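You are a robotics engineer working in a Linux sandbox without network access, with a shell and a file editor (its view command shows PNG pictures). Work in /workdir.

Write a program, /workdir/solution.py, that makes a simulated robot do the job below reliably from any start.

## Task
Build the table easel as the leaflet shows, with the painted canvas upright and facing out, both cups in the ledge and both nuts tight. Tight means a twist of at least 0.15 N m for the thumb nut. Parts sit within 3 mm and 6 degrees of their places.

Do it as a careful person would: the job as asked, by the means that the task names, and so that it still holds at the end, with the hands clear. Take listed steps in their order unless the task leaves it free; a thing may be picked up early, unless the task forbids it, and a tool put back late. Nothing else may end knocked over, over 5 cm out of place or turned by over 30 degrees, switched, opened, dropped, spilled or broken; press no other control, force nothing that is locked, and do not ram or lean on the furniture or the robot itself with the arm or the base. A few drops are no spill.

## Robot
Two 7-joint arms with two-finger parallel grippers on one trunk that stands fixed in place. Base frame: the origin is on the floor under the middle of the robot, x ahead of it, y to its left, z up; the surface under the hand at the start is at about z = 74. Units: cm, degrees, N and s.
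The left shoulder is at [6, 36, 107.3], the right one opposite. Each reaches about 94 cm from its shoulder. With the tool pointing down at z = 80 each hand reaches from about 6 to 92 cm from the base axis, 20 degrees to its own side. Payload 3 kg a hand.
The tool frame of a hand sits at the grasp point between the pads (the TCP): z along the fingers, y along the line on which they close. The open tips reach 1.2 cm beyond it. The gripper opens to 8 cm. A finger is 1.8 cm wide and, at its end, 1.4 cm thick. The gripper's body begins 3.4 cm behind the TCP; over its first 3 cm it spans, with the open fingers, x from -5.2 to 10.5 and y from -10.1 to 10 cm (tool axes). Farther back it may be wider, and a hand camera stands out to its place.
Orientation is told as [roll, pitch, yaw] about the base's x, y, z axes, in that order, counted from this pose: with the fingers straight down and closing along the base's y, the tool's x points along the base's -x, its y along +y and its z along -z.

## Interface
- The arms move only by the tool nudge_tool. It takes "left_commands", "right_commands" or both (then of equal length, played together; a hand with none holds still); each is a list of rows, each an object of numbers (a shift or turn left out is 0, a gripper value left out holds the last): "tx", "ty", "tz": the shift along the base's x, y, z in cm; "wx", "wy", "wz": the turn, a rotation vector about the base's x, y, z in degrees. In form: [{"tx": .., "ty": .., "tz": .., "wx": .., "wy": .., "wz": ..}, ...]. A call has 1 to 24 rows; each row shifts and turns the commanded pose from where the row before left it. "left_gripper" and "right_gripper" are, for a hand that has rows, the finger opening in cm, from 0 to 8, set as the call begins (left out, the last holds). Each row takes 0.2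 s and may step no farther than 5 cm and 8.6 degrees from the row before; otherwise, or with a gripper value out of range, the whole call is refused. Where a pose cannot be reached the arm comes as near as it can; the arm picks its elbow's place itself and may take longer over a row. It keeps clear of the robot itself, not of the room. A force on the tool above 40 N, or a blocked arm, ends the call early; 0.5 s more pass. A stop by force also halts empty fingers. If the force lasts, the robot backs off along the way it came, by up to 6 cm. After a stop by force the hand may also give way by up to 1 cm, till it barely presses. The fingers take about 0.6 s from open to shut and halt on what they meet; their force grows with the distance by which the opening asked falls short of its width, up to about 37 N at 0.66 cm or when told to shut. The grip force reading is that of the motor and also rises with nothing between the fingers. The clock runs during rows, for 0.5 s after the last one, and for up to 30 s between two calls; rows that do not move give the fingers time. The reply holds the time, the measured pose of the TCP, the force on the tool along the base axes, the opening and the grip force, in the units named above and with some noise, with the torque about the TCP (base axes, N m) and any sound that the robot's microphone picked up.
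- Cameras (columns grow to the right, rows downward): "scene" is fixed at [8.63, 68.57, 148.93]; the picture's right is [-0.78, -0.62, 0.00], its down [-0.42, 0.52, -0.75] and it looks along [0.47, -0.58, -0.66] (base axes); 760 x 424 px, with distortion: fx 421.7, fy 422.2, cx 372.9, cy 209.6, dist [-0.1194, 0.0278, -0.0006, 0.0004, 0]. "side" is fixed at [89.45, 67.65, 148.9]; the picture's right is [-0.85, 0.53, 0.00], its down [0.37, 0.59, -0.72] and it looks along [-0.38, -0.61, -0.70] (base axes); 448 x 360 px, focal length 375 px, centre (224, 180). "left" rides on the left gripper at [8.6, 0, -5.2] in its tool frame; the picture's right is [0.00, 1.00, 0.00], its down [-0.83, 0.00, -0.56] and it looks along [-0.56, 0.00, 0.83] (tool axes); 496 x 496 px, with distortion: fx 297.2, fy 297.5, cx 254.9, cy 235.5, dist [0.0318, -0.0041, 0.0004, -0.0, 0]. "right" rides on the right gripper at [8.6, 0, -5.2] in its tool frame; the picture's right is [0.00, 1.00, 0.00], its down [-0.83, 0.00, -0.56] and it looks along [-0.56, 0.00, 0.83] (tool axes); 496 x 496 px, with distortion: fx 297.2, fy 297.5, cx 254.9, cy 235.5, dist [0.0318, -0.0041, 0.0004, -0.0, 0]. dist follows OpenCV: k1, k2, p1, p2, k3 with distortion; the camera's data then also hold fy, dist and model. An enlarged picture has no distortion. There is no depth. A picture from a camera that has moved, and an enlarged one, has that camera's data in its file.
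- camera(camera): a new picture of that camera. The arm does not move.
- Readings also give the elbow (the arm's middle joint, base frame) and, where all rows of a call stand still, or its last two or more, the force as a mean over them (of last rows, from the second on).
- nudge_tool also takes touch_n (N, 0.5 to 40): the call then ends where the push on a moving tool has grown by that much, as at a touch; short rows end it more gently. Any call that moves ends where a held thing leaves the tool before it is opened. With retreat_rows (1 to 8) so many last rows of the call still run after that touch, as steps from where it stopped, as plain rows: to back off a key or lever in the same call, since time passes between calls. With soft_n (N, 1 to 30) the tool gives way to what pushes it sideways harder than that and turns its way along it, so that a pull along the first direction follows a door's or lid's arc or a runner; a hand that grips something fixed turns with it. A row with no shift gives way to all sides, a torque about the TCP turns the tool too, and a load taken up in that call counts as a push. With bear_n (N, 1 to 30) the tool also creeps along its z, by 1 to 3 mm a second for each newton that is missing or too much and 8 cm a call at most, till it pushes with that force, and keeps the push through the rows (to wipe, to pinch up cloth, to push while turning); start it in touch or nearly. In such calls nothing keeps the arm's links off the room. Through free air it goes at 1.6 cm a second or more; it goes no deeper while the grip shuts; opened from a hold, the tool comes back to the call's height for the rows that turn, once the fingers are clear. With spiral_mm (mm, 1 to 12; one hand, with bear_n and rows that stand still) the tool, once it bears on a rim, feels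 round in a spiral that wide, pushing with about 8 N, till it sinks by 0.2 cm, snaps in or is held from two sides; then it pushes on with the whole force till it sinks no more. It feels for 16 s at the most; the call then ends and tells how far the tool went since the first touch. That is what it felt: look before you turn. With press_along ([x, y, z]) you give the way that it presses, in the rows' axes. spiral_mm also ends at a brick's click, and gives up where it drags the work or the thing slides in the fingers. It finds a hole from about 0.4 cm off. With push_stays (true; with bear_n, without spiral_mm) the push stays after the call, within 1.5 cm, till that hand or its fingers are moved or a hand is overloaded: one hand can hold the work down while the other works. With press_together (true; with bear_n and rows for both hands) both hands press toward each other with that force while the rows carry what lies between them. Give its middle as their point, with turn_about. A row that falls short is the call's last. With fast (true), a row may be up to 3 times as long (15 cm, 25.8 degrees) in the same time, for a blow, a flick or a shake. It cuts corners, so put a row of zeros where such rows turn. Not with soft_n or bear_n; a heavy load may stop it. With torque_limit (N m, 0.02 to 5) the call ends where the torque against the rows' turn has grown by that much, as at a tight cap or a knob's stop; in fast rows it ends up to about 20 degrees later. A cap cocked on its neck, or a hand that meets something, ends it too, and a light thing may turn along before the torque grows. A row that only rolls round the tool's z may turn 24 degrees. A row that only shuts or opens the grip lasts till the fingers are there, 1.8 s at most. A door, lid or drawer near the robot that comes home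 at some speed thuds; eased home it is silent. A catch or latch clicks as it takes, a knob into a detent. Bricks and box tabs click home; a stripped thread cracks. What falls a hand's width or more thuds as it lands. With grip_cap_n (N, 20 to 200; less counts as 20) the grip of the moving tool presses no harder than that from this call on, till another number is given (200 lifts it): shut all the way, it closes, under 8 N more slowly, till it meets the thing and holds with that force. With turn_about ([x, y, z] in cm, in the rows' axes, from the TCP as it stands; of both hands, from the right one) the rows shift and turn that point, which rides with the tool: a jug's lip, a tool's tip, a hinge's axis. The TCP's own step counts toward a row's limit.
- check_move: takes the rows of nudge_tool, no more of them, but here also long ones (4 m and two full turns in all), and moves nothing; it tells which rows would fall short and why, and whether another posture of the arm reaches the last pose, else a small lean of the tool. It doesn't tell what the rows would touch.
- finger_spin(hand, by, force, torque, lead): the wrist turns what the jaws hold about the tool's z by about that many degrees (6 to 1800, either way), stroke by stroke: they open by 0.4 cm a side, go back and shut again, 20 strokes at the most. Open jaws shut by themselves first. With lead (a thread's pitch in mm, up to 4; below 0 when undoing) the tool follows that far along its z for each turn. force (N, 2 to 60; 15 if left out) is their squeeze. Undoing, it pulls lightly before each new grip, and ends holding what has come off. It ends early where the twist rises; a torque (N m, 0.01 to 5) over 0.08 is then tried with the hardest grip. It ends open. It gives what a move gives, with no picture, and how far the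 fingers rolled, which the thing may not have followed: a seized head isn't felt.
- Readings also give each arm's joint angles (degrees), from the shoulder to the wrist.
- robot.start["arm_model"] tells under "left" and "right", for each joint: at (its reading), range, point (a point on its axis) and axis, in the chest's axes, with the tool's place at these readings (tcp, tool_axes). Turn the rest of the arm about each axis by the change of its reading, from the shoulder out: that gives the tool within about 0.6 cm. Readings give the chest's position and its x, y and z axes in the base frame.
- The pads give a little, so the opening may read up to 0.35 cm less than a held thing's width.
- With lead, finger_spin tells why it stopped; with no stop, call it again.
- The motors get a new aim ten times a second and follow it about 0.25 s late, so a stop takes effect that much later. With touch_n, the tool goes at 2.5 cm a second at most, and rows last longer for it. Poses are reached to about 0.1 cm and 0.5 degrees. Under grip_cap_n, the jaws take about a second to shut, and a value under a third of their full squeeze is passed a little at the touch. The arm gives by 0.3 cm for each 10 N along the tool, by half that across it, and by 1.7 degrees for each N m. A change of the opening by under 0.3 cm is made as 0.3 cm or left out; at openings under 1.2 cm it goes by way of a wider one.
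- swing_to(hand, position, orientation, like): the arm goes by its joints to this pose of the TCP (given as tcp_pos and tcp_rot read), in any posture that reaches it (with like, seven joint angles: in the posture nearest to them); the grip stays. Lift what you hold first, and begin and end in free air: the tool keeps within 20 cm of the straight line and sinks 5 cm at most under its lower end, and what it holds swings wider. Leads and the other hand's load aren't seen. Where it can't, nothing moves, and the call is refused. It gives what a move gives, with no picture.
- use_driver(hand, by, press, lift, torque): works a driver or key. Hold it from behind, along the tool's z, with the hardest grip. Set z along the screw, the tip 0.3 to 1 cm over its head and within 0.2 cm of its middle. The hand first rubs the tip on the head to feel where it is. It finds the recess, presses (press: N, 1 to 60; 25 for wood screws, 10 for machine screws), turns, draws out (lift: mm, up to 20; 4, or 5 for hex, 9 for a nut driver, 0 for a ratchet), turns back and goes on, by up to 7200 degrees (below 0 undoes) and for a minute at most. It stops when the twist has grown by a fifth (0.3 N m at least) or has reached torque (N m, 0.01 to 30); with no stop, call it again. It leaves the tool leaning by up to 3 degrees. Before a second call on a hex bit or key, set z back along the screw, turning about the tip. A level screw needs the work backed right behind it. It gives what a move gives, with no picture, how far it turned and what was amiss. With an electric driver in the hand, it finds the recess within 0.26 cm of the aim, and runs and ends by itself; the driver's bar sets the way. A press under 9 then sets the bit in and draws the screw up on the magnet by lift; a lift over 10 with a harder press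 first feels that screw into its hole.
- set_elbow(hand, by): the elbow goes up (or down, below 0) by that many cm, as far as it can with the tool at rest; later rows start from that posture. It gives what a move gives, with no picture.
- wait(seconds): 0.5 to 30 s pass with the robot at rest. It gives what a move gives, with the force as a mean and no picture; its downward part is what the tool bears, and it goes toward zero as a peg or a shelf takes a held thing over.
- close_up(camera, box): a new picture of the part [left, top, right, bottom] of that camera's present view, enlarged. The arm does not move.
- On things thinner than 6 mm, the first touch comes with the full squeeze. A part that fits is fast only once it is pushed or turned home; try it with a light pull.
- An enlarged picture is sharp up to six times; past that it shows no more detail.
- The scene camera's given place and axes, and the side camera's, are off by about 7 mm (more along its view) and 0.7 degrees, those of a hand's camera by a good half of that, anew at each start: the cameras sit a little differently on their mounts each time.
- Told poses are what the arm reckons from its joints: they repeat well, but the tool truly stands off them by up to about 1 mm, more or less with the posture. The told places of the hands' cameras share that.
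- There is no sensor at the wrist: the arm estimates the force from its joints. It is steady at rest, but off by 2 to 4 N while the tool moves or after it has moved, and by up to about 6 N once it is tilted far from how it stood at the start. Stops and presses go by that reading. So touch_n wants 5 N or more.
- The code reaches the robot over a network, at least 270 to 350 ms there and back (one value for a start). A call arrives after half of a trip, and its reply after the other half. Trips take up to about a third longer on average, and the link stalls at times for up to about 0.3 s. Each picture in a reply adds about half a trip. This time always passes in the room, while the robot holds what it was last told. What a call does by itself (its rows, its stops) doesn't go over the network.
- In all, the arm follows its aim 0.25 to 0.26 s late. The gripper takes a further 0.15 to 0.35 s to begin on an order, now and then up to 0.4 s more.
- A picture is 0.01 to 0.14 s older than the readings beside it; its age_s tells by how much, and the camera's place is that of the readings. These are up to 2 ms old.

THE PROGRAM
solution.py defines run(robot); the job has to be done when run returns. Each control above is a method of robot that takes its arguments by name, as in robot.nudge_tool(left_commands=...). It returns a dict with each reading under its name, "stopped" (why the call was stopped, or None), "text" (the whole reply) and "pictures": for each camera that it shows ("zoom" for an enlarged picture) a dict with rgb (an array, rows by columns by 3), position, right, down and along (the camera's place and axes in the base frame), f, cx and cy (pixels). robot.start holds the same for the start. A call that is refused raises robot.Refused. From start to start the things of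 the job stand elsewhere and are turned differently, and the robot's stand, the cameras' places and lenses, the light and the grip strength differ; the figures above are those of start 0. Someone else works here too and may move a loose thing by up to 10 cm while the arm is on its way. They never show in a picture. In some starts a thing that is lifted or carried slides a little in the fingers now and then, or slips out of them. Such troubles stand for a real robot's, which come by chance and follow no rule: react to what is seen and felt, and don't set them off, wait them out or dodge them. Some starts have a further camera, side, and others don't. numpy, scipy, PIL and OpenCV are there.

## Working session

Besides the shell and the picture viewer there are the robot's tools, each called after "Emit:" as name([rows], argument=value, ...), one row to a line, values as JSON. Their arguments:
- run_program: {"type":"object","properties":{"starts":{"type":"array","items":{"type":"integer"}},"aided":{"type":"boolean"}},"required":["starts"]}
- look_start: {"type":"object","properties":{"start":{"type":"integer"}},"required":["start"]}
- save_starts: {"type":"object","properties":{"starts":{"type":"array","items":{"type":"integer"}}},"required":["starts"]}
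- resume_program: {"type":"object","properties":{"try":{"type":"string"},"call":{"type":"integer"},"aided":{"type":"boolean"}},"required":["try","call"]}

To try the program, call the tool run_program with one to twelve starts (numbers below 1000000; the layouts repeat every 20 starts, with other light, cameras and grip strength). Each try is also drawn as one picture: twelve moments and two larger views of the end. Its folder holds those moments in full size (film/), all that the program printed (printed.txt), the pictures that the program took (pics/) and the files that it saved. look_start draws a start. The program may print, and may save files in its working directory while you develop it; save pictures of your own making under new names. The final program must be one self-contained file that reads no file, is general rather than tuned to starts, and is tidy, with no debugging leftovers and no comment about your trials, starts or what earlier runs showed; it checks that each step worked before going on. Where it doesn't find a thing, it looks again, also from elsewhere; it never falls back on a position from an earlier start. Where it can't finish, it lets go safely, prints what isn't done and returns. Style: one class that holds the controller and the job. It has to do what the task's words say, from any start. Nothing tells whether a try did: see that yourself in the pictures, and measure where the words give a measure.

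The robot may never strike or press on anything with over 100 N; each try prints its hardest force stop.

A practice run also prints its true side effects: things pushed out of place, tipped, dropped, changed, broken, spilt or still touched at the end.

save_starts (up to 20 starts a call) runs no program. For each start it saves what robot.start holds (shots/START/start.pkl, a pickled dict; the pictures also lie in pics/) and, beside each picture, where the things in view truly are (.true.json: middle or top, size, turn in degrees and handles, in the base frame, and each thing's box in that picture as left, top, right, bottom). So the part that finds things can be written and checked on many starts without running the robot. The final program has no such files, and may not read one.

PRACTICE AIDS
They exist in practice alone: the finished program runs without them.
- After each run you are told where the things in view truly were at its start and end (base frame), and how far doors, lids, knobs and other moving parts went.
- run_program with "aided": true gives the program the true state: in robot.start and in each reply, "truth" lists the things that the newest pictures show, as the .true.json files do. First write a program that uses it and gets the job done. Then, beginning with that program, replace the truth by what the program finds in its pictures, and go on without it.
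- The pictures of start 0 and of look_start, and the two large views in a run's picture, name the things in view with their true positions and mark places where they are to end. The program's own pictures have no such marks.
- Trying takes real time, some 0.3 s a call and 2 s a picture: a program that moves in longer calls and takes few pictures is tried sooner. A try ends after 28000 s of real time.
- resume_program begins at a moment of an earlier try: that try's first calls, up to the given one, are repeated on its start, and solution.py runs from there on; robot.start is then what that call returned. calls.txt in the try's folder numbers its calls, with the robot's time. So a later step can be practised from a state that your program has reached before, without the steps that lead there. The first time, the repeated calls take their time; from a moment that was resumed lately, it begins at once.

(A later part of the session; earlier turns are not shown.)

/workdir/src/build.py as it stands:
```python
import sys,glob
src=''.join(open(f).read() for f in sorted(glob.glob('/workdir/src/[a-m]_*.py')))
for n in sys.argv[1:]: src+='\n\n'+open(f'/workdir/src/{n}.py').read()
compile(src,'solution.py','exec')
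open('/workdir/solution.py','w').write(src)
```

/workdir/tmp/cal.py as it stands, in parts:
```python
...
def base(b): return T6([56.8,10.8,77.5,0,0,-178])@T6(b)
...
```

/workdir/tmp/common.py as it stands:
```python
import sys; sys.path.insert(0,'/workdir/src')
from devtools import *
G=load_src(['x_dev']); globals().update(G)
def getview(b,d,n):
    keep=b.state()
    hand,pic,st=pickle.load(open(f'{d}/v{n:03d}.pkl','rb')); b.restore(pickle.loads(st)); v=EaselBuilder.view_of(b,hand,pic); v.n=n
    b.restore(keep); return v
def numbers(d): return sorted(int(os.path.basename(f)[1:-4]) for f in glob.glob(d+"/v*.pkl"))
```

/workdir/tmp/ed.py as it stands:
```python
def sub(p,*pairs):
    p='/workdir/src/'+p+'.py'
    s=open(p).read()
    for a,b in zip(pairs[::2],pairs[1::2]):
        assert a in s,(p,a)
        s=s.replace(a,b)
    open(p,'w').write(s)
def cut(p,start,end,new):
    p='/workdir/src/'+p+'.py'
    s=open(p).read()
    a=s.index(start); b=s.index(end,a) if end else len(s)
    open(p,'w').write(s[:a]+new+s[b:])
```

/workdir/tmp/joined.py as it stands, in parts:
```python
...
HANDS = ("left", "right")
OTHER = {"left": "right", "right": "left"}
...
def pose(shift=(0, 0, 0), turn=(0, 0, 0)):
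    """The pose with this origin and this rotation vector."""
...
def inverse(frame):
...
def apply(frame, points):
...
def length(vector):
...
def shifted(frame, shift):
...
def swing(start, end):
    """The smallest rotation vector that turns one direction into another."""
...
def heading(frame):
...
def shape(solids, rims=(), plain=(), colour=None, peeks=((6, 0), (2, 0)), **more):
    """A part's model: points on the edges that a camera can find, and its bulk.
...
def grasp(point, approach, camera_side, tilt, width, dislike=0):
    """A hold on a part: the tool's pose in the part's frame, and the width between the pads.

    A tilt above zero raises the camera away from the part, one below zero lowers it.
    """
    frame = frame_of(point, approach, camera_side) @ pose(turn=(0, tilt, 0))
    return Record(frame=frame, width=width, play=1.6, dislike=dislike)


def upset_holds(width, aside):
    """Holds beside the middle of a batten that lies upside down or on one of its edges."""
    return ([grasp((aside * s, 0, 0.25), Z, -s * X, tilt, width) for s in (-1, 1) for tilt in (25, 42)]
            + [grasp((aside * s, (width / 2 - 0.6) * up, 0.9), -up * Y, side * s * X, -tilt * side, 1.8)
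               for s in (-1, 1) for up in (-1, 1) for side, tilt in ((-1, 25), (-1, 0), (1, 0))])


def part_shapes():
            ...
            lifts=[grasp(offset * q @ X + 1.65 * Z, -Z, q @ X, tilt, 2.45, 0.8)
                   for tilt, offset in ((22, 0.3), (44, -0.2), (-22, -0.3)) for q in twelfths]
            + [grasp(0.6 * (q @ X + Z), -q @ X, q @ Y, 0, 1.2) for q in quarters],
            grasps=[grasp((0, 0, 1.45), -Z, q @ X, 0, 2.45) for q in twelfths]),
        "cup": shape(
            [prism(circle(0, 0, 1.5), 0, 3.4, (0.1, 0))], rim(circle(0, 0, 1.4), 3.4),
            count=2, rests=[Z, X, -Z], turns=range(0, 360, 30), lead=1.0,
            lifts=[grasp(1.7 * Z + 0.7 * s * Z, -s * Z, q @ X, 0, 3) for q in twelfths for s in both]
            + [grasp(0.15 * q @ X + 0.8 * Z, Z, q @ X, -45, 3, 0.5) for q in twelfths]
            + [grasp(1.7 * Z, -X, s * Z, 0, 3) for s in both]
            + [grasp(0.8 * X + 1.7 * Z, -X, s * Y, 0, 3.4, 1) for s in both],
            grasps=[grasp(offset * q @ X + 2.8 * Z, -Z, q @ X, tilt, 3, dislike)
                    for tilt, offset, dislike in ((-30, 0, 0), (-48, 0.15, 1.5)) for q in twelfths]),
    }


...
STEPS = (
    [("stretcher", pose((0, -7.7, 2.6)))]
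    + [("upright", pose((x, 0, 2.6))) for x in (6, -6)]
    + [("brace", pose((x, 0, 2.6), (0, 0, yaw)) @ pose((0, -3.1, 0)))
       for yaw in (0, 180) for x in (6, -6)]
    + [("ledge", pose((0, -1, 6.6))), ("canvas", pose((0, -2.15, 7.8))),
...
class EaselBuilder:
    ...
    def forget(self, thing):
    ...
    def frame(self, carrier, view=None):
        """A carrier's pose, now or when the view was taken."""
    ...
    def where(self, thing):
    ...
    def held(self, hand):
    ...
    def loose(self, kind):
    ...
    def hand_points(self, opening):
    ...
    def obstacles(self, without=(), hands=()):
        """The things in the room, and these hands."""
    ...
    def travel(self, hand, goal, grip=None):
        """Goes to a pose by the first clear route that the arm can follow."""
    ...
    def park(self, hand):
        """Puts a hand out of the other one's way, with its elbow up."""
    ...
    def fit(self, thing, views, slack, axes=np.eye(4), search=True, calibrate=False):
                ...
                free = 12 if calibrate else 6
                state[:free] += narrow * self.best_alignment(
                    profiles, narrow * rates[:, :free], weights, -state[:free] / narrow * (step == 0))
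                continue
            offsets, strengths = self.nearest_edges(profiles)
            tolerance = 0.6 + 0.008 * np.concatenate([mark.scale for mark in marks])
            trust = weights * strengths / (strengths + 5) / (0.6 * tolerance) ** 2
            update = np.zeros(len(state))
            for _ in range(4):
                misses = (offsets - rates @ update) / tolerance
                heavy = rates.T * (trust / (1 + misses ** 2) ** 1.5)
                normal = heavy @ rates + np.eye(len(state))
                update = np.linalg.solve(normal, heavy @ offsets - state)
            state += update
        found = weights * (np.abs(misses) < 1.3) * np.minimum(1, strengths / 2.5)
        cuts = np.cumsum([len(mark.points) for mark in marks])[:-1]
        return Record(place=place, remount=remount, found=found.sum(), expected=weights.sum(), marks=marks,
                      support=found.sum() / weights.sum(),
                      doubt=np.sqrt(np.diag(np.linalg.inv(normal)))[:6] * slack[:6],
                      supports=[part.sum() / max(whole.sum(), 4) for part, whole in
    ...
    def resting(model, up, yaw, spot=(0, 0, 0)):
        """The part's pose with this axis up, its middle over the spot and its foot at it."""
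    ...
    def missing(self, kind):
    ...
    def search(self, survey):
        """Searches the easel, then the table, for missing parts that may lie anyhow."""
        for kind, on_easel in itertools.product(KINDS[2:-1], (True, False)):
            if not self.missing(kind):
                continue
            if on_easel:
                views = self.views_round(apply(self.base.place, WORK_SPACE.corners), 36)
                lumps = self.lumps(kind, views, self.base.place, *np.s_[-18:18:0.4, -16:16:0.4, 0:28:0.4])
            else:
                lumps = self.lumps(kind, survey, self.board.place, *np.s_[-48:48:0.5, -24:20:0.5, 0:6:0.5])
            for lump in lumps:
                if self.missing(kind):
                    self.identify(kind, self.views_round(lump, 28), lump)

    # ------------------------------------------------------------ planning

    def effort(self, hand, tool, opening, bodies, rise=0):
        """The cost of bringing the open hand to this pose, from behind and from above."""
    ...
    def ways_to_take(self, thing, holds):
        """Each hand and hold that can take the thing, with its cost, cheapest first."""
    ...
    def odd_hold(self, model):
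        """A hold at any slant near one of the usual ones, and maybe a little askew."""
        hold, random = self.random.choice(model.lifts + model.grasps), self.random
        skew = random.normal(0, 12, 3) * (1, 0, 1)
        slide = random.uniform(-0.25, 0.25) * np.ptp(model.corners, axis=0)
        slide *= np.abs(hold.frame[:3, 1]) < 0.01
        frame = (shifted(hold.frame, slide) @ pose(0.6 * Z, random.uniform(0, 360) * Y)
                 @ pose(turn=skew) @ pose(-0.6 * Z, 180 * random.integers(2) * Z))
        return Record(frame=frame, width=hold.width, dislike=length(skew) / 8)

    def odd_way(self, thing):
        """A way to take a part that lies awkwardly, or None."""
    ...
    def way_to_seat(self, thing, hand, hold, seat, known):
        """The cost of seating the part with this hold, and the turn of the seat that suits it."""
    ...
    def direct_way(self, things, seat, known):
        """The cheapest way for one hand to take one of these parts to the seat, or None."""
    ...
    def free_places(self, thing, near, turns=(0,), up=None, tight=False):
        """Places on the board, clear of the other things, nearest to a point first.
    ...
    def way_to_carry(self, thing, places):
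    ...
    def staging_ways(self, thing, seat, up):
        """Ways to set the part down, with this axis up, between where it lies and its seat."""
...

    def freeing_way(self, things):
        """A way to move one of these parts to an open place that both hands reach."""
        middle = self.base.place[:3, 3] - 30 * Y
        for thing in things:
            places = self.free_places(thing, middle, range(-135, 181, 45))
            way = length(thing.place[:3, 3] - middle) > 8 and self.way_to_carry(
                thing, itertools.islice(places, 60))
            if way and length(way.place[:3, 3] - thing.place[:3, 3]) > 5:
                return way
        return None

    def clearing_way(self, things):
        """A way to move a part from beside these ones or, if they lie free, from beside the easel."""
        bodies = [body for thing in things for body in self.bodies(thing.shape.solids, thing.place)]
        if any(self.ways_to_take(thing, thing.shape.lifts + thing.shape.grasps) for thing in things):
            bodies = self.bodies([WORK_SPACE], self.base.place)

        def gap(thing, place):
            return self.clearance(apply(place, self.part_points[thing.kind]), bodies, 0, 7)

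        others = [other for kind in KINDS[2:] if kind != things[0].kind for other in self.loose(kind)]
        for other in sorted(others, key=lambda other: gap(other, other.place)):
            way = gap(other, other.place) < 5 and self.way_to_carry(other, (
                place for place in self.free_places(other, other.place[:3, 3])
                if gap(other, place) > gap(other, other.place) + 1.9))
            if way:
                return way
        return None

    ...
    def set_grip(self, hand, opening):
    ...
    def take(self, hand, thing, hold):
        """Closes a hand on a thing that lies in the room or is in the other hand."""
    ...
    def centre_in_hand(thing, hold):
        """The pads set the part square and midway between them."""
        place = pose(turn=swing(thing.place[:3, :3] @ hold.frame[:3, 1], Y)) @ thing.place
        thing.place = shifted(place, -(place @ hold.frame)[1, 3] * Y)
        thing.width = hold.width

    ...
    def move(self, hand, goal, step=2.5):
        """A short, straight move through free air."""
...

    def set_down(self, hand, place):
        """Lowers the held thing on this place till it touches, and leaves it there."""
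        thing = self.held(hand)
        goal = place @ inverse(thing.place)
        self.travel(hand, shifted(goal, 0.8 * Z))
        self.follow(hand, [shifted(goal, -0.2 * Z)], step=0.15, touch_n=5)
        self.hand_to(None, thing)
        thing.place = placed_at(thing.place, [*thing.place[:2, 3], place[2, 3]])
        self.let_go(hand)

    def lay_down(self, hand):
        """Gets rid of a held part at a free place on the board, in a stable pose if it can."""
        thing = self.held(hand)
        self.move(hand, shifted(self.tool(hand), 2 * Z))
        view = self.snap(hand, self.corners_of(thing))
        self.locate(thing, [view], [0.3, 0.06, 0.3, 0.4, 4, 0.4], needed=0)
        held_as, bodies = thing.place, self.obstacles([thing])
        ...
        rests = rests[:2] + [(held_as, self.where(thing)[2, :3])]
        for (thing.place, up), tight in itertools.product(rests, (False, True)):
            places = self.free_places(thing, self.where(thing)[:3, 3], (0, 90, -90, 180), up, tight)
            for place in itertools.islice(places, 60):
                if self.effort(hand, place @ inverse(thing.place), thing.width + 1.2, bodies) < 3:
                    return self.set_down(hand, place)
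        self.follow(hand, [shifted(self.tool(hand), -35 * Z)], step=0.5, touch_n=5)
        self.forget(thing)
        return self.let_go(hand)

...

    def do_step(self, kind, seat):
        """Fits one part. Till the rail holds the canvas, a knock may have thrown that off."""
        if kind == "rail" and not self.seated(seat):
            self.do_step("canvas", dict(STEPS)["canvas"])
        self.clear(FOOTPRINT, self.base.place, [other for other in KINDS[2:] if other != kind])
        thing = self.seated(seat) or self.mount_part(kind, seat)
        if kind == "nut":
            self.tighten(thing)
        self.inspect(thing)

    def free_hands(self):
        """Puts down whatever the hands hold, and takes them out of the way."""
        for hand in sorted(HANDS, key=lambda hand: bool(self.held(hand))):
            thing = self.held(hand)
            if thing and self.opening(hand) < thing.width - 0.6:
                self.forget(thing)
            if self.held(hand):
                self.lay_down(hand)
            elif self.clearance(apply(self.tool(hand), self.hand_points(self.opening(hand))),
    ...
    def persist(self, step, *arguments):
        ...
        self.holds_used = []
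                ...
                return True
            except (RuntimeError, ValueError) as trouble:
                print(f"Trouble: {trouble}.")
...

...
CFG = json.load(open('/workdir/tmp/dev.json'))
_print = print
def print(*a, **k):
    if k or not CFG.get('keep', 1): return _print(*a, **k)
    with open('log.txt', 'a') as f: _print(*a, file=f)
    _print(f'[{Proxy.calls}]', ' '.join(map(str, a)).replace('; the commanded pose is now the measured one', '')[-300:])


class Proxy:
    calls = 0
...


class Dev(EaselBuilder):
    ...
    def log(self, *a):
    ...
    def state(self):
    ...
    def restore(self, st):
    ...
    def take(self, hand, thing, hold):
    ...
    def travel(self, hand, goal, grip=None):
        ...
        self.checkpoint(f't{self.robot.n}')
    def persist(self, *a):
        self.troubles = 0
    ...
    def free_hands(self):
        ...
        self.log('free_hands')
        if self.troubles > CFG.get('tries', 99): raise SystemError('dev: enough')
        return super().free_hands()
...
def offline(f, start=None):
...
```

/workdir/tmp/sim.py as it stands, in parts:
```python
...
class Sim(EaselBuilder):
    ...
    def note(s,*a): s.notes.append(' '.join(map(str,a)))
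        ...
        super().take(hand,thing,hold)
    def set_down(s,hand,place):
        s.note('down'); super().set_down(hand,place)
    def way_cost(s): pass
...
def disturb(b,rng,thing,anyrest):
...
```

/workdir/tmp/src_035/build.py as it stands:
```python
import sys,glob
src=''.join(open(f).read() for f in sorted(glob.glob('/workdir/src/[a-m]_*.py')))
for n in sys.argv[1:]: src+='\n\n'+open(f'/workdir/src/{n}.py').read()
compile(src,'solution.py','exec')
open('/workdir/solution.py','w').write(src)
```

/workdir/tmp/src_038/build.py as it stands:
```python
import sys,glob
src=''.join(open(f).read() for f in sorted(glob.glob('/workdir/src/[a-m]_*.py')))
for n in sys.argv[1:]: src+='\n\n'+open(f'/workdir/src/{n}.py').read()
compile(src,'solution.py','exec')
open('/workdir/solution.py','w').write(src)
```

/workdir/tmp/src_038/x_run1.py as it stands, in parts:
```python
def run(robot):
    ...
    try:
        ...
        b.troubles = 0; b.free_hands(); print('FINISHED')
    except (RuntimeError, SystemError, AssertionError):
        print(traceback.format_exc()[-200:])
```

```bash
cd /workdir/tmp && cat > e.py <<'E'
from ed import *
sub('a_model','for tilt in (25, 42)]','for tilt in (30, 42)]')
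sub('x_dev','''    def persist(self, *a):''','''    def do_step(self, kind, seat):
        if kind in CFG.get('upset', {}) and kind not in Dev.upsets and self.loose(kind):
            Dev.upsets.append(kind); th = self.loose(kind)[0]
            rng = np.random.default_rng(int(self.lens['left']['rgb'].sum()) + len(kind))
            ways = self.ways_to_take(th, th.shape.lifts + th.shape.grasps)
            if ways:
                w = ways[0]; start = th.place; self.park(OTHER[w.hand]); self.take(w.hand, th, w.hold)
                roll = rng.uniform(*CFG['upset'][kind])
                for r in (roll, -roll, 0.8 * roll, -0.8 * roll, 0.6 * roll, -0.6 * roll):
                    goal = shifted(start, (12 + (kind == 'canvas') * 2) * Z + 3 * X * (start[0, 3] < 52)) @ pose(turn=r * X) @ inverse(th.place)
                    if self.effort(w.hand, goal, 8, self.obstacles([th])) < 3:
                        self.travel(w.hand, goal); self.set_grip(w.hand, 8); self.forget(th)
                        self.log('UPSET', kind, round(r)); self.move(w.hand, shifted(goal, 5 * Z))
                        break
                raise RuntimeError('upset')
        return super().do_step(kind, seat)
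    upsets = []
    def persist(self, *a):''')
E
python3 e.py; cd ..; export OMP_NUM_THREADS=1; timeout 500 python3 tmp/t.py ledge 0; cat > tmp/dev.json <<'E'
{"verbose":1,"tries":5,"upset":{"ledge":[65,95],"rail":[65,95]},"drop":{"max":3,"spread":9,"p":{"stretcher":0.6,"upright":0.4,"brace":0.25,"nut":0.5,"cup":0.6},"range":[0.1,0.6]}}
E
python3 src/build.py x_dev x_run1
```

```text
140 [ 0.  0. -1.] [-24.   4.] OK L:led Rh:led 1s
140 [0. 1. 0.] [-28.  16.] OK L:led Rh:led 1s
140 [ 0. -1.  0.] [-23.   1.] OK L:led Rh:led 1s
142 [ 0.  0. -1.] [-22.  15.] OK L:led Rh:led 2s
142 [0. 1. 0.] [-33.  17.] OK L:led Rh:led 2s
142 [ 0. -1.  0.] [-30.  11.] OK L:led Rh:led 1s
Traceback (most recent call last):
  File "/workdir/tmp/t.py", line 13, in <module>
    try: b.do_step(*STEPS[step]); r='OK'
         ~~~~~~~~~^^^^^^^^^^^^^^
  File "/workdir/tmp/joined.py", line 1927, in do_step
    thing = self.seated(seat) or self.mount_part(kind, seat)
                                 ~~~~~~~~~~~~~~~^^^^^^^^^^^^
  File "/workdir/tmp/joined.py", line 1801, in mount_part
    hand, goal = self.fetch(kind, seat)
                 ~~~~~~~~~~^^^^^^^^^^^^
  File "/workdir/tmp/joined.py", line 1749, in fetch
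    way = (self.staging_way(things, seat, known) or self.freeing_way(things)
           ~~~~~~~~~~~~~~~~^^^^^^^^^^^^^^^^^^^^^
  File "/workdir/tmp/joined.py", line 1405, in staging_way
    for rest, plan in itertools.product(range(len(things[0].shape.rests)),
                                                  ~~~~~~^^^
IndexError: list index out of range
```

```bash
cd /workdir/tmp && cat > e.py <<'E'
from ed import *
sub('f_handle','''        if self.missing(kind):
            raise RuntimeError(f"a {kind} is missing")
        for _ in range(4):
''','''        for _ in range(4):
            if self.missing(kind):
                raise RuntimeError(f"a {kind} is missing")
''')
sub('g_job','except (RuntimeError, ValueError) as trouble:','except Exception as trouble:')
sub('x_dev',"raise SystemError('dev: enough')","raise Enough('dev: enough')","class Proxy:","class Enough(BaseException): pass\n\n\nclass Proxy:",
"""    if k or not CFG.get('keep', 1): return _print(*a, **k)
""","""    if k or not CFG.get('keep', 1): return _print(*a, **k)
    import sys
    if sys.exc_info()[0] not in (None, RuntimeError, Enough, AssertionError): a = (*a, traceback.format_exc()[-600:])
""")
sub('x_run1','(RuntimeError, SystemError, AssertionError)','(RuntimeError, Enough, AssertionError)')
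E
python3 e.py; cd ..; export OMP_NUM_THREADS=1; timeout 500 python3 tmp/t.py ledge 0 | tail -n +7
```

```text
152 [ 0.  0. -1.] [-14.   3.] a ledge is missing L:led 23s
152 [0. 1. 0.] [-19.   8.] OK L:led Rh:led 2s
152 [ 0. -1.  0.] [-22.  13.] OK L:led Rh:led 2s
154 [ 0.  0. -1.] [-30.   8.] OK L:led Rh:led 2s
154 [0. 1. 0.] [-22.  12.] OK L:led Rh:led 1s
154 [ 0. -1.  0.] [-29.   7.] OK L:led Rh:led 1s
155 [ 0.  0. -1.] [-32.  16.] OK L:led down L:led Rh:led 18s
155 [0. 1. 0.] [-27.  19.] OK L:led Rh:led 1s
155 [ 0. -1.  0.] [-27.   4.] OK L:led Rh:led 1s
156 [ 0.  0. -1.] [-28.   9.] OK L:led Rh:led 2s
156 [0. 1. 0.] [-24.   9.] OK L:led Rh:led 1s
156 [ 0. -1.  0.] [-28.   9.] OK L:led Rh:led 2s
157 [ 0.  0. -1.] [-22.   6.] OK L:led Rh:led 1s
157 [0. 1. 0.] [-17.  12.] OK L:led Rh:led 1s
157 [ 0. -1.  0.] [-28.   8.] OK L:led Rh:led 1s
158 [ 0.  0. -1.] [-20.   5.] OK L:led Rh:led 2s
158 [0. 1. 0.] [-29.  -0.] OK L:led Rh:led 2s
158 [ 0. -1.  0.] [-27.  -6.] OK L:led Rh:led 2s
159 [ 0.  0. -1.] [-25.   4.] OK L:led Rh:led 1s
159 [0. 1. 0.] [-24.  10.] OK L:led Rh:led 1s
159 [ 0. -1.  0.] [-25.   4.] OK L:led Rh:led 2s
```

```bash
cd /workdir && cat > tmp/t2.py <<'E'
import sys; sys.argv=sys.argv[:1]
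from common import *
src=open('/workdir/tmp/sim.py').read().split('def simulate')[0]; exec(src)
d='/workdir/runs/035_start152'
for seed in range(3):
    o=offline(d+'/state_7.pkl'); b=Sim(o.robot); b.restore(o.state()); b.notes=[]; b.calls=0; b.bias={h:np.eye(4) for h in HANDS}
    b.random=np.random.default_rng(seed)
    th=b.loose('ledge')[0]; th.place=b.resting(th.shape,-Z,heading(b.base.place)+70+10*seed,apply(b.base.place,(-14,3,0)))
    w=b.odd_way(th); print(w.hand,w.cost,w.hold.frame[:3,3],(th.place@w.hold.frame)[:3,2],(th.place@w.hold.frame)[:3,0])
    b.take(w.hand,th,w.hold)
    oe=b.effort; E=[]
    def eff(hand,tool,op,bodies,rise=0):
        r=oe(hand,tool,op,bodies,rise); pts=apply(tool,b.hand_points(op)); E.append((round(r,1),round(pts[:,2].min(),2))); return r
    b.effort=eff
    b.lay_down(w.hand); print(len(E),E[:12],b.notes,b.board.place[2,3])
E
export OMP_NUM_THREADS=1; python3 tmp/t2.py | sed 's/np.float64//g'
```

```text
left 1.4316989135292892 [11.27 -0.07  0.64] [-0.35 -0.   -0.94] [-0.92  0.21  0.34]
44 [(inf, (74.23)), (inf, (74.23)), (inf, (74.23)), (inf, (74.23)), (inf, (74.23)), (inf, (74.23)), (inf, (74.23)), (inf, (74.23)), (inf, (74.23)), (inf, (74.23)), (inf, (74.23)), (inf, (74.23))] ['L:led'] 73.96964103867467
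left 1.1047616825014916 [ 9.56 -0.05  0.55] [-0.45 -0.   -0.89] [-0.89  0.08  0.45]
64 [(inf, (74.47)), (inf, (74.47)), (inf, (74.47)), (inf, (74.47)), (inf, (74.47)), (inf, (74.47)), (inf, (74.47)), (inf, (74.47)), (inf, (74.47)), (inf, (74.47)), (inf, (74.47)), (inf, (74.47))] ['L:led'] 73.96964103867467
left 0.9369977320907266 [9.5  0.03 0.55] [-0.46  0.04 -0.89] [ 0.88  0.09 -0.46]
134 [(inf, (74.26)), (inf, (74.26)), (inf, (74.26)), (inf, (74.26)), (inf, (74.25)), (inf, (74.26)), (inf, (74.25)), (inf, (74.26)), (inf, (74.26)), (inf, (74.26)), (inf, (74.25)), (inf, (74.25))] ['L:led'] 73.96964103867467
```

```bash
cd /workdir/tmp && cat > e.py <<'E'
from ed import *
sub('a_model','return Record(frame=frame, width=width, play=1.6, dislike=dislike)','return Record(frame=frame, across=frame[:3, 1], width=width, play=1.6, dislike=dislike)')
sub('e_plan','return Record(frame=frame, width=hold.width, dislike=length(skew) / 8)','return Record(frame=frame, across=hold.across, width=hold.width, dislike=length(skew) / 8)')
sub('f_handle','''        place = pose(turn=swing(thing.place[:3, :3] @ hold.frame[:3, 1], Y)) @ thing.place
''','''        across = thing.place[:3, :3] @ hold.across
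        place = pose(turn=swing(across, np.sign(across[1]) * Y)) @ thing.place
''',
'''    def set_down(self, hand, place):
        """Lowers the held thing on this place till it touches, and leaves it there."""
        thing = self.held(hand)
        goal = place @ inverse(thing.place)
''','''    def set_down(self, hand, place, gap=0):
        """Lowers the held thing till it touches or is a gap above this place, and lets it go."""
        thing = self.held(hand)
        goal = shifted(place, gap * Z) @ inverse(thing.place)
''',
'''        for (thing.place, up), tight in itertools.product(rests, (False, True)):
            places = self.free_places(thing, self.where(thing)[:3, 3], (0, 90, -90, 180), up, tight)
            for place in itertools.islice(places, 60):
                if self.effort(hand, place @ inverse(thing.place), thing.width + 1.2, bodies) < 3:
                    return self.set_down(hand, place)
''','''        for (thing.place, up), tight in itertools.product(rests, (False, True)):
            places = self.free_places(thing, self.where(thing)[:3, 3], (0, 90, -90, 180), up, tight)
            for place, gap in itertools.product(itertools.islice(places, 60), (0, 0.6, 1.2)):
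                tool = shifted(place, gap * Z) @ inverse(thing.place)
                if self.effort(hand, tool, thing.width + 1.2, bodies) < 3:
                    return self.set_down(hand, place, gap)
''')
E
python3 e.py; cd ..; sed -i "s/def set_down(s,hand,place):/def set_down(s,*a):/; s/super().set_down(hand,place)/super().set_down(*a)/" tmp/sim.py; export OMP_NUM_THREADS=1; python3 tmp/t2.py | sed 's/np.float64//g'; (timeout 280 python3 tmp/sim.py 3 2 8 16 > tmp/f1.txt 2>&1 &  timeout 280 python3 tmp/sim.py 4 5 12 19 > tmp/f2.txt 2>&1; wait); cat tmp/f1.txt tmp/f2.txt; python3 src/build.py x_dev x_run1
```

```text
left 1.4316989135292892 [11.27 -0.07  0.64] [-0.35 -0.   -0.94] [-0.92  0.21  0.34]
2 [(inf, (74.59)), ((0.2), (75.19))] ['L:led', 'down'] 73.96964103867467
left 1.1047616825014916 [ 9.56 -0.05  0.55] [-0.45 -0.   -0.89] [-0.89  0.08  0.45]
2 [(inf, (74.64)), ((0.2), (75.24))] ['L:led', 'down'] 73.96964103867467
left 0.9369977320907266 [9.5  0.03 0.55] [-0.46  0.04 -0.89] [ 0.88  0.09 -0.46]
2 [(inf, (74.64)), ((0.3), (75.24))] ['L:led', 'down'] 73.96964103867467
L2 s3 bad=0 63s max 20s downs=7
L8 s3 bad=1 156s max 100s R:cup down L:nut down R:bas down | L:str Rh:str | L:upr | L:upr | L:bra Rh:bra | L:bra Rh:bra | L:bra down R:bra Lh:bra | L:bra down R:bra Lh:bra | L:led | R:can | R:rai | L:nut | R:nut | R:cup | L:cup down L:cup down L:cup down L:cup down 
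   !!13 cup: there is no way to take the cup [(array([ 52.8, -13.6,  76.6]), array([ 0., -0., -1.]))] 

L5 s4 bad=2 163s max 73s R:bas down | L:str Rh:str | R:upr Lh:upr | R:upr Lh:upr | L:bra Rh:bra | L:bra Rh:bra | L:bra down R:bra Lh:bra | R:bra down L:bra down L:bra down L:bra down 
   !!6 brace: there is no way to take the brace [(array([35.4, -8.5, 77.4]), array([-0.,  0., -1.]))] 
 L:led | R:can | R:rai | R:nut | 
   !!11 nut: no hand can take the nut where it lies [(array([ 35.9, -40.6,  74.6]), array([0.2, 0.1, 1. ]))] 
 R:cup | L:cup |
```

```bash
cd /workdir && cat > tmp/t2.py <<'E'
import sys; args=sys.argv[1:]; sys.argv=sys.argv[:1]
from common import *
src=open('/workdir/tmp/sim.py').read().split('def simulate')[0]; exec(src)
rng=np.random.default_rng(int(args[0]))
for d in sorted(glob.glob('/workdir/runs/035*')):
    f=f'{d}/state_13.pkl'
    if not os.path.exists(f): continue
    o=offline(f); b=Sim(o.robot); b.restore(o.state()); b.notes=[]; b.calls=0; b.bias={h:np.eye(4) for h in HANDS}
    th=b.loose('cup')[0]; keep=th.shape.rests; th.shape.rests=[-Z]; disturb(b,rng,th,True); th.shape.rests=keep
    where=apply(th.place,th.shape.middle).round()
    for name in ('staging_way','freeing_way','clearing_way','odd_way'):
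        def wrap(f,name):
            def g(*a):
                r=f(*a); b.note(name[:4]+('+' if r else '-'), (r.place[:2,3].round(),r.place[2,2].round()) if r and hasattr(r,'place') else ''); return r
            return g
        setattr(b,name,wrap(getattr(b,name),name))
    t0=time.time()
    try: b.do_step(*STEPS[13]); r='OK'
    except RuntimeError as e: r=str(e)
    print(d[-3:],where[:2],r,' '.join(b.notes),'%.0fs'%(time.time()-t0),flush=True)
E
export OMP_NUM_THREADS=1;  (timeout 400 python3 tmp/t2.py 0 > tmp/f1.txt 2>&1 &  timeout 400 python3 tmp/t2.py 1 > tmp/f2.txt 2>&1; wait); cat tmp/f1.txt tmp/f2.txt | sed 's/array//g; s/np.float64//g'
```

```text
140 [ 70. -19.] OK stag+ (([44., 38.]), (0.0)) R:cup down L:cup 34s
142 [ 70. -18.] there is no way to take the cup stag-  free+ (([ 59., -11.]), (-1.0)) R:cup down stag-  free-  clea-  odd_+  L:cup down stag-  free-  clea-  odd_+  L:cup down stag-  free-  clea-  odd_+  L:cup down 152s
152 [ 43. -21.] OK stag+ (([36., -0.]), (0.0)) R:cup down L:cup 38s
154 [ 54. -26.] OK stag+ (([33., -6.]), (0.0)) R:cup down L:cup 46s
155 [ 58. -31.] OK stag+ (([ 56., -19.]), (0.0)) R:cup down L:cup 39s
156 [46.  0.] OK stag+ (([59., 52.]), (0.0)) L:cup down L:cup 33s
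157 [ 52. -23.] OK stag+ (([36., -6.]), (0.0)) R:cup down L:cup 44s
140 [69. -8.] OK stag+ (([46., 38.]), (0.0)) R:cup down L:cup 31s
142 [ 57. -18.] OK stag+ (([55., -9.]), (0.0)) R:cup down L:cup 35s
152 [ 51. -11.] there is no way to take the cup stag-  free-  clea-  odd_+  R:cup down stag-  free-  clea-  odd_+  L:cup down stag-  free-  clea-  odd_+  L:cup down stag-  free-  clea-  odd_+  L:cup down 149s
154 [ 45. -16.] there is no way to take the cup stag-  free-  clea-  odd_+  R:cup down stag-  free-  clea-  odd_+  L:cup down stag-  free-  clea-  odd_+  L:cup down stag-  free-  clea-  odd_+  L:cup down 180s
```

```bash
cd /workdir && cat > tmp/t3.py <<'E'
import sys; args=sys.argv[1:]; sys.argv=sys.argv[:1]
from common import *
src=open('/workdir/tmp/sim.py').read().split('def simulate')[0]; exec(src)
for r,xy in (('152',(51,-11)),('154',(45,-16))):
    o=offline(f'/workdir/runs/035_start{r}/state_13.pkl'); b=Sim(o.robot); b.restore(o.state()); b.notes=[]; b.calls=0; b.bias={h:np.eye(4) for h in HANDS}
    th=b.loose('cup')[0]; th.place=b.resting(th.shape,-Z,0,(*xy,74.9)); seat=STEPS[13][1]
    print(b.base.place[:3,3], apply(b.base.place,seat[:3,3]))
    print([(w.hand[0],round(w.cost,1),(th.place@w.hold.frame)[:3,2].round(1)) for w in b.ways_to_take(th,th.shape.lifts) if (th.place@w.hold.frame)[2,2]>-.9])
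    ly=th.place; known={}
    for w in b.staging_ways(th,seat,X):
        th.place=w.place; on=b.direct_way([th],seat,known); tk=b.ways_to_take(th,th.shape.grasps); th.place=ly
        print(w.hand,round(w.cost,1),w.place[:2,3].round(),w.place[:3,2].round(1),on and round(on.cost,1),[(t.hand[0],round(t.cost,1),round(b.way_to_seat(th,t.hand,t.hold,seat,known)[0],1)) for t in tk][:3])
E
export OMP_NUM_THREADS=1;  timeout 400 python3 tmp/t3.py | sed 's/array//g; s/np.float64//g' | head -60
```

```text
[52.23 20.81 74.81] [51.32 31.84 82.17]
[]
[48.58 14.82 75.02] [47.9  25.85 82.41]
[]
```

```bash
cd /workdir/tmp && cat > e.py <<'E'
from ed import *
sub('a_model','Z, q @ X, -45, 3, 0.5)','Z, q @ X, -40, 3, 0.5)')
E
python3 e.py; cd ..;export OMP_NUM_THREADS=1;  (timeout 400 python3 tmp/t2.py 0 > tmp/f1.txt 2>&1 &  timeout 400 python3 tmp/t2.py 1 > tmp/f2.txt 2>&1; wait); cat tmp/f1.txt tmp/f2.txt | sed 's/array//g; s/np.float64//g';  python3 src/build.py x_dev x_run1
```

```text
140 [ 70. -19.] OK stag-  free+ (([ 52., -21.]), (-1.0)) R:cup down stag-  free-  clea-  odd_+  R:cup down stag+ (([61., 36.]), (0.0)) L:cup down L:cup 136s
142 [ 70. -18.] there is no way to take the cup stag-  free+ (([ 59., -11.]), (-1.0)) R:cup down stag-  free-  clea-  odd_+  L:cup down stag-  free-  clea-  odd_+  R:cup down stag-  free-  clea-  odd_+  L:cup down 244s
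140 [69. -8.] OK stag-  free+ (([ 52., -21.]), (-1.0)) R:cup down stag+ (([62., 37.]), (0.0)) L:cup down L:cup 96s
142 [ 57. -18.] OK stag-  free+ (([ 59., -11.]), (-1.0)) L:cup down stag+ (([60., 48.]), (0.0)) L:cup down L:cup 100s
152 [ 51. -11.] OK stag+ (([37., -1.]), (0.0)) R:cup down L:cup 42s
154 [ 45. -16.] OK stag+ (([32., -6.]), (0.0)) R:cup down L:cup 55s
155 [ 53. -35.] OK stag+ (([ 55., -19.]), (0.0)) R:cup down L:cup 44s
156 [44. -6.] OK stag+ (([40., 52.]), (0.0)) L:cup down L:cup 46s
```

```bash
cd /workdir/tmp && cat > e.py <<'E'
from ed import *
sub('a_model','Z, q @ X, -40, 3, 0.5)','Z, q @ X, -42, 3, 0.5)')
cut('e_plan','    def freeing_way(self','    def clearing_way','''    def freeing_way(self, things):
        """A way to give one of these parts a handier rest, or an open place that both hands reach."""
        middle = self.base.place[:3, 3] - 30 * Y
        for thing, up in itertools.product(things, things[0].shape.rests):
            turned = thing.place[2, :3] @ up < 0.7
            places = (place for place in self.free_places(thing, middle, range(-135, 181, 45), up)
                      if turned or length(place[:3, 3] - middle) < length(thing.place[:3, 3] - middle) - 4)
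            way = self.way_to_carry(thing, itertools.islice(places, 60))
            if way:
                return way
        return None

''')
E
python3 e.py; cd ..;export OMP_NUM_THREADS=1;  (timeout 400 python3 tmp/t2.py 0 > tmp/f1.txt 2>&1 &  timeout 400 python3 tmp/t2.py 1 > tmp/f2.txt 2>&1; wait); cat tmp/f1.txt tmp/f2.txt | sed 's/array//g; s/np.float64//g';  python3 src/build.py x_dev x_run1
```

```text
140 [ 70. -19.] OK stag+ (([44., 38.]), (0.0)) R:cup down L:cup 49s
142 [ 70. -18.] OK stag+ (([51., -9.]), (0.0)) L:cup down L:cup 50s
152 [ 43. -21.] OK stag+ (([36., -0.]), (0.0)) R:cup down L:cup 51s
154 [ 54. -26.] OK stag+ (([33., -6.]), (0.0)) R:cup down L:cup 56s
155 [ 58. -31.] OK stag+ (([ 56., -19.]), (0.0)) R:cup down L:cup 56s
156 [46.  0.] OK stag+ (([59., 52.]), (0.0)) L:cup down L:cup 40s
157 [ 52. -23.] OK stag+ (([36., -6.]), (0.0)) R:cup down L:cup 55s
140 [69. -8.] OK stag+ (([46., 38.]), (0.0)) R:cup down L:cup 35s
142 [ 57. -18.] OK stag+ (([55., -9.]), (0.0)) R:cup down L:cup 47s
152 [ 51. -11.] OK stag+ (([37., -1.]), (0.0)) R:cup down L:cup 48s
154 [ 45. -16.] OK stag+ (([32., -6.]), (0.0)) R:cup down L:cup 59s
155 [ 53. -35.] OK stag+ (([ 55., -19.]), (0.0)) R:cup down L:cup 52s
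156 [44. -6.] OK stag+ (([41., -1.]), (0.0)) R:cup down L:cup 47s
157 [ 53. -26.] OK stag+ (([ 37., -12.]), (0.0)) R:cup down L:cup 52s
158 [ 51. -14.] OK stag+ (([37., -0.]), (0.0)) R:cup down L:cup 54s
```

```bash
cd /workdir/tmp && cat > e.py <<'E'
from ed import *
cut('e_plan','    def freeing_way(self','    def clearing_way','''    def freeing_way(self, things):
        """A way to give one of these parts a handier rest, or an open place that both hands reach."""
        middle = self.base.place[:3, 3] - 30 * Y
        for thing in things:
            for up in thing.shape.rests:
                turned, away = thing.place[2, :3] @ up < 0.7, length(thing.place[:3, 3] - middle)
                places = (place for place in self.free_places(thing, middle, range(-135, 181, 45), up)
                          if turned or length(place[:3, 3] - middle) < away - 4)
                way = self.way_to_carry(thing, itertools.islice(places, 60))
                if way:
                    return way
                if not turned:
                    break
        return None

''')
E
python3 e.py; cd ..; python3 src/build.py x_dev x_run1; cat tmp/dev.json; rm -rf runs/038_*/pics
```

```text
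{"verbose":1,"tries":5,"upset":{"ledge":[65,95],"rail":[65,95]},"drop":{"max":3,"spread":9,"p":{"stretcher":0.6,"upright":0.4,"brace":0.25,"nut":0.5,"cup":0.6},"range":[0.1,0.6]}}
```

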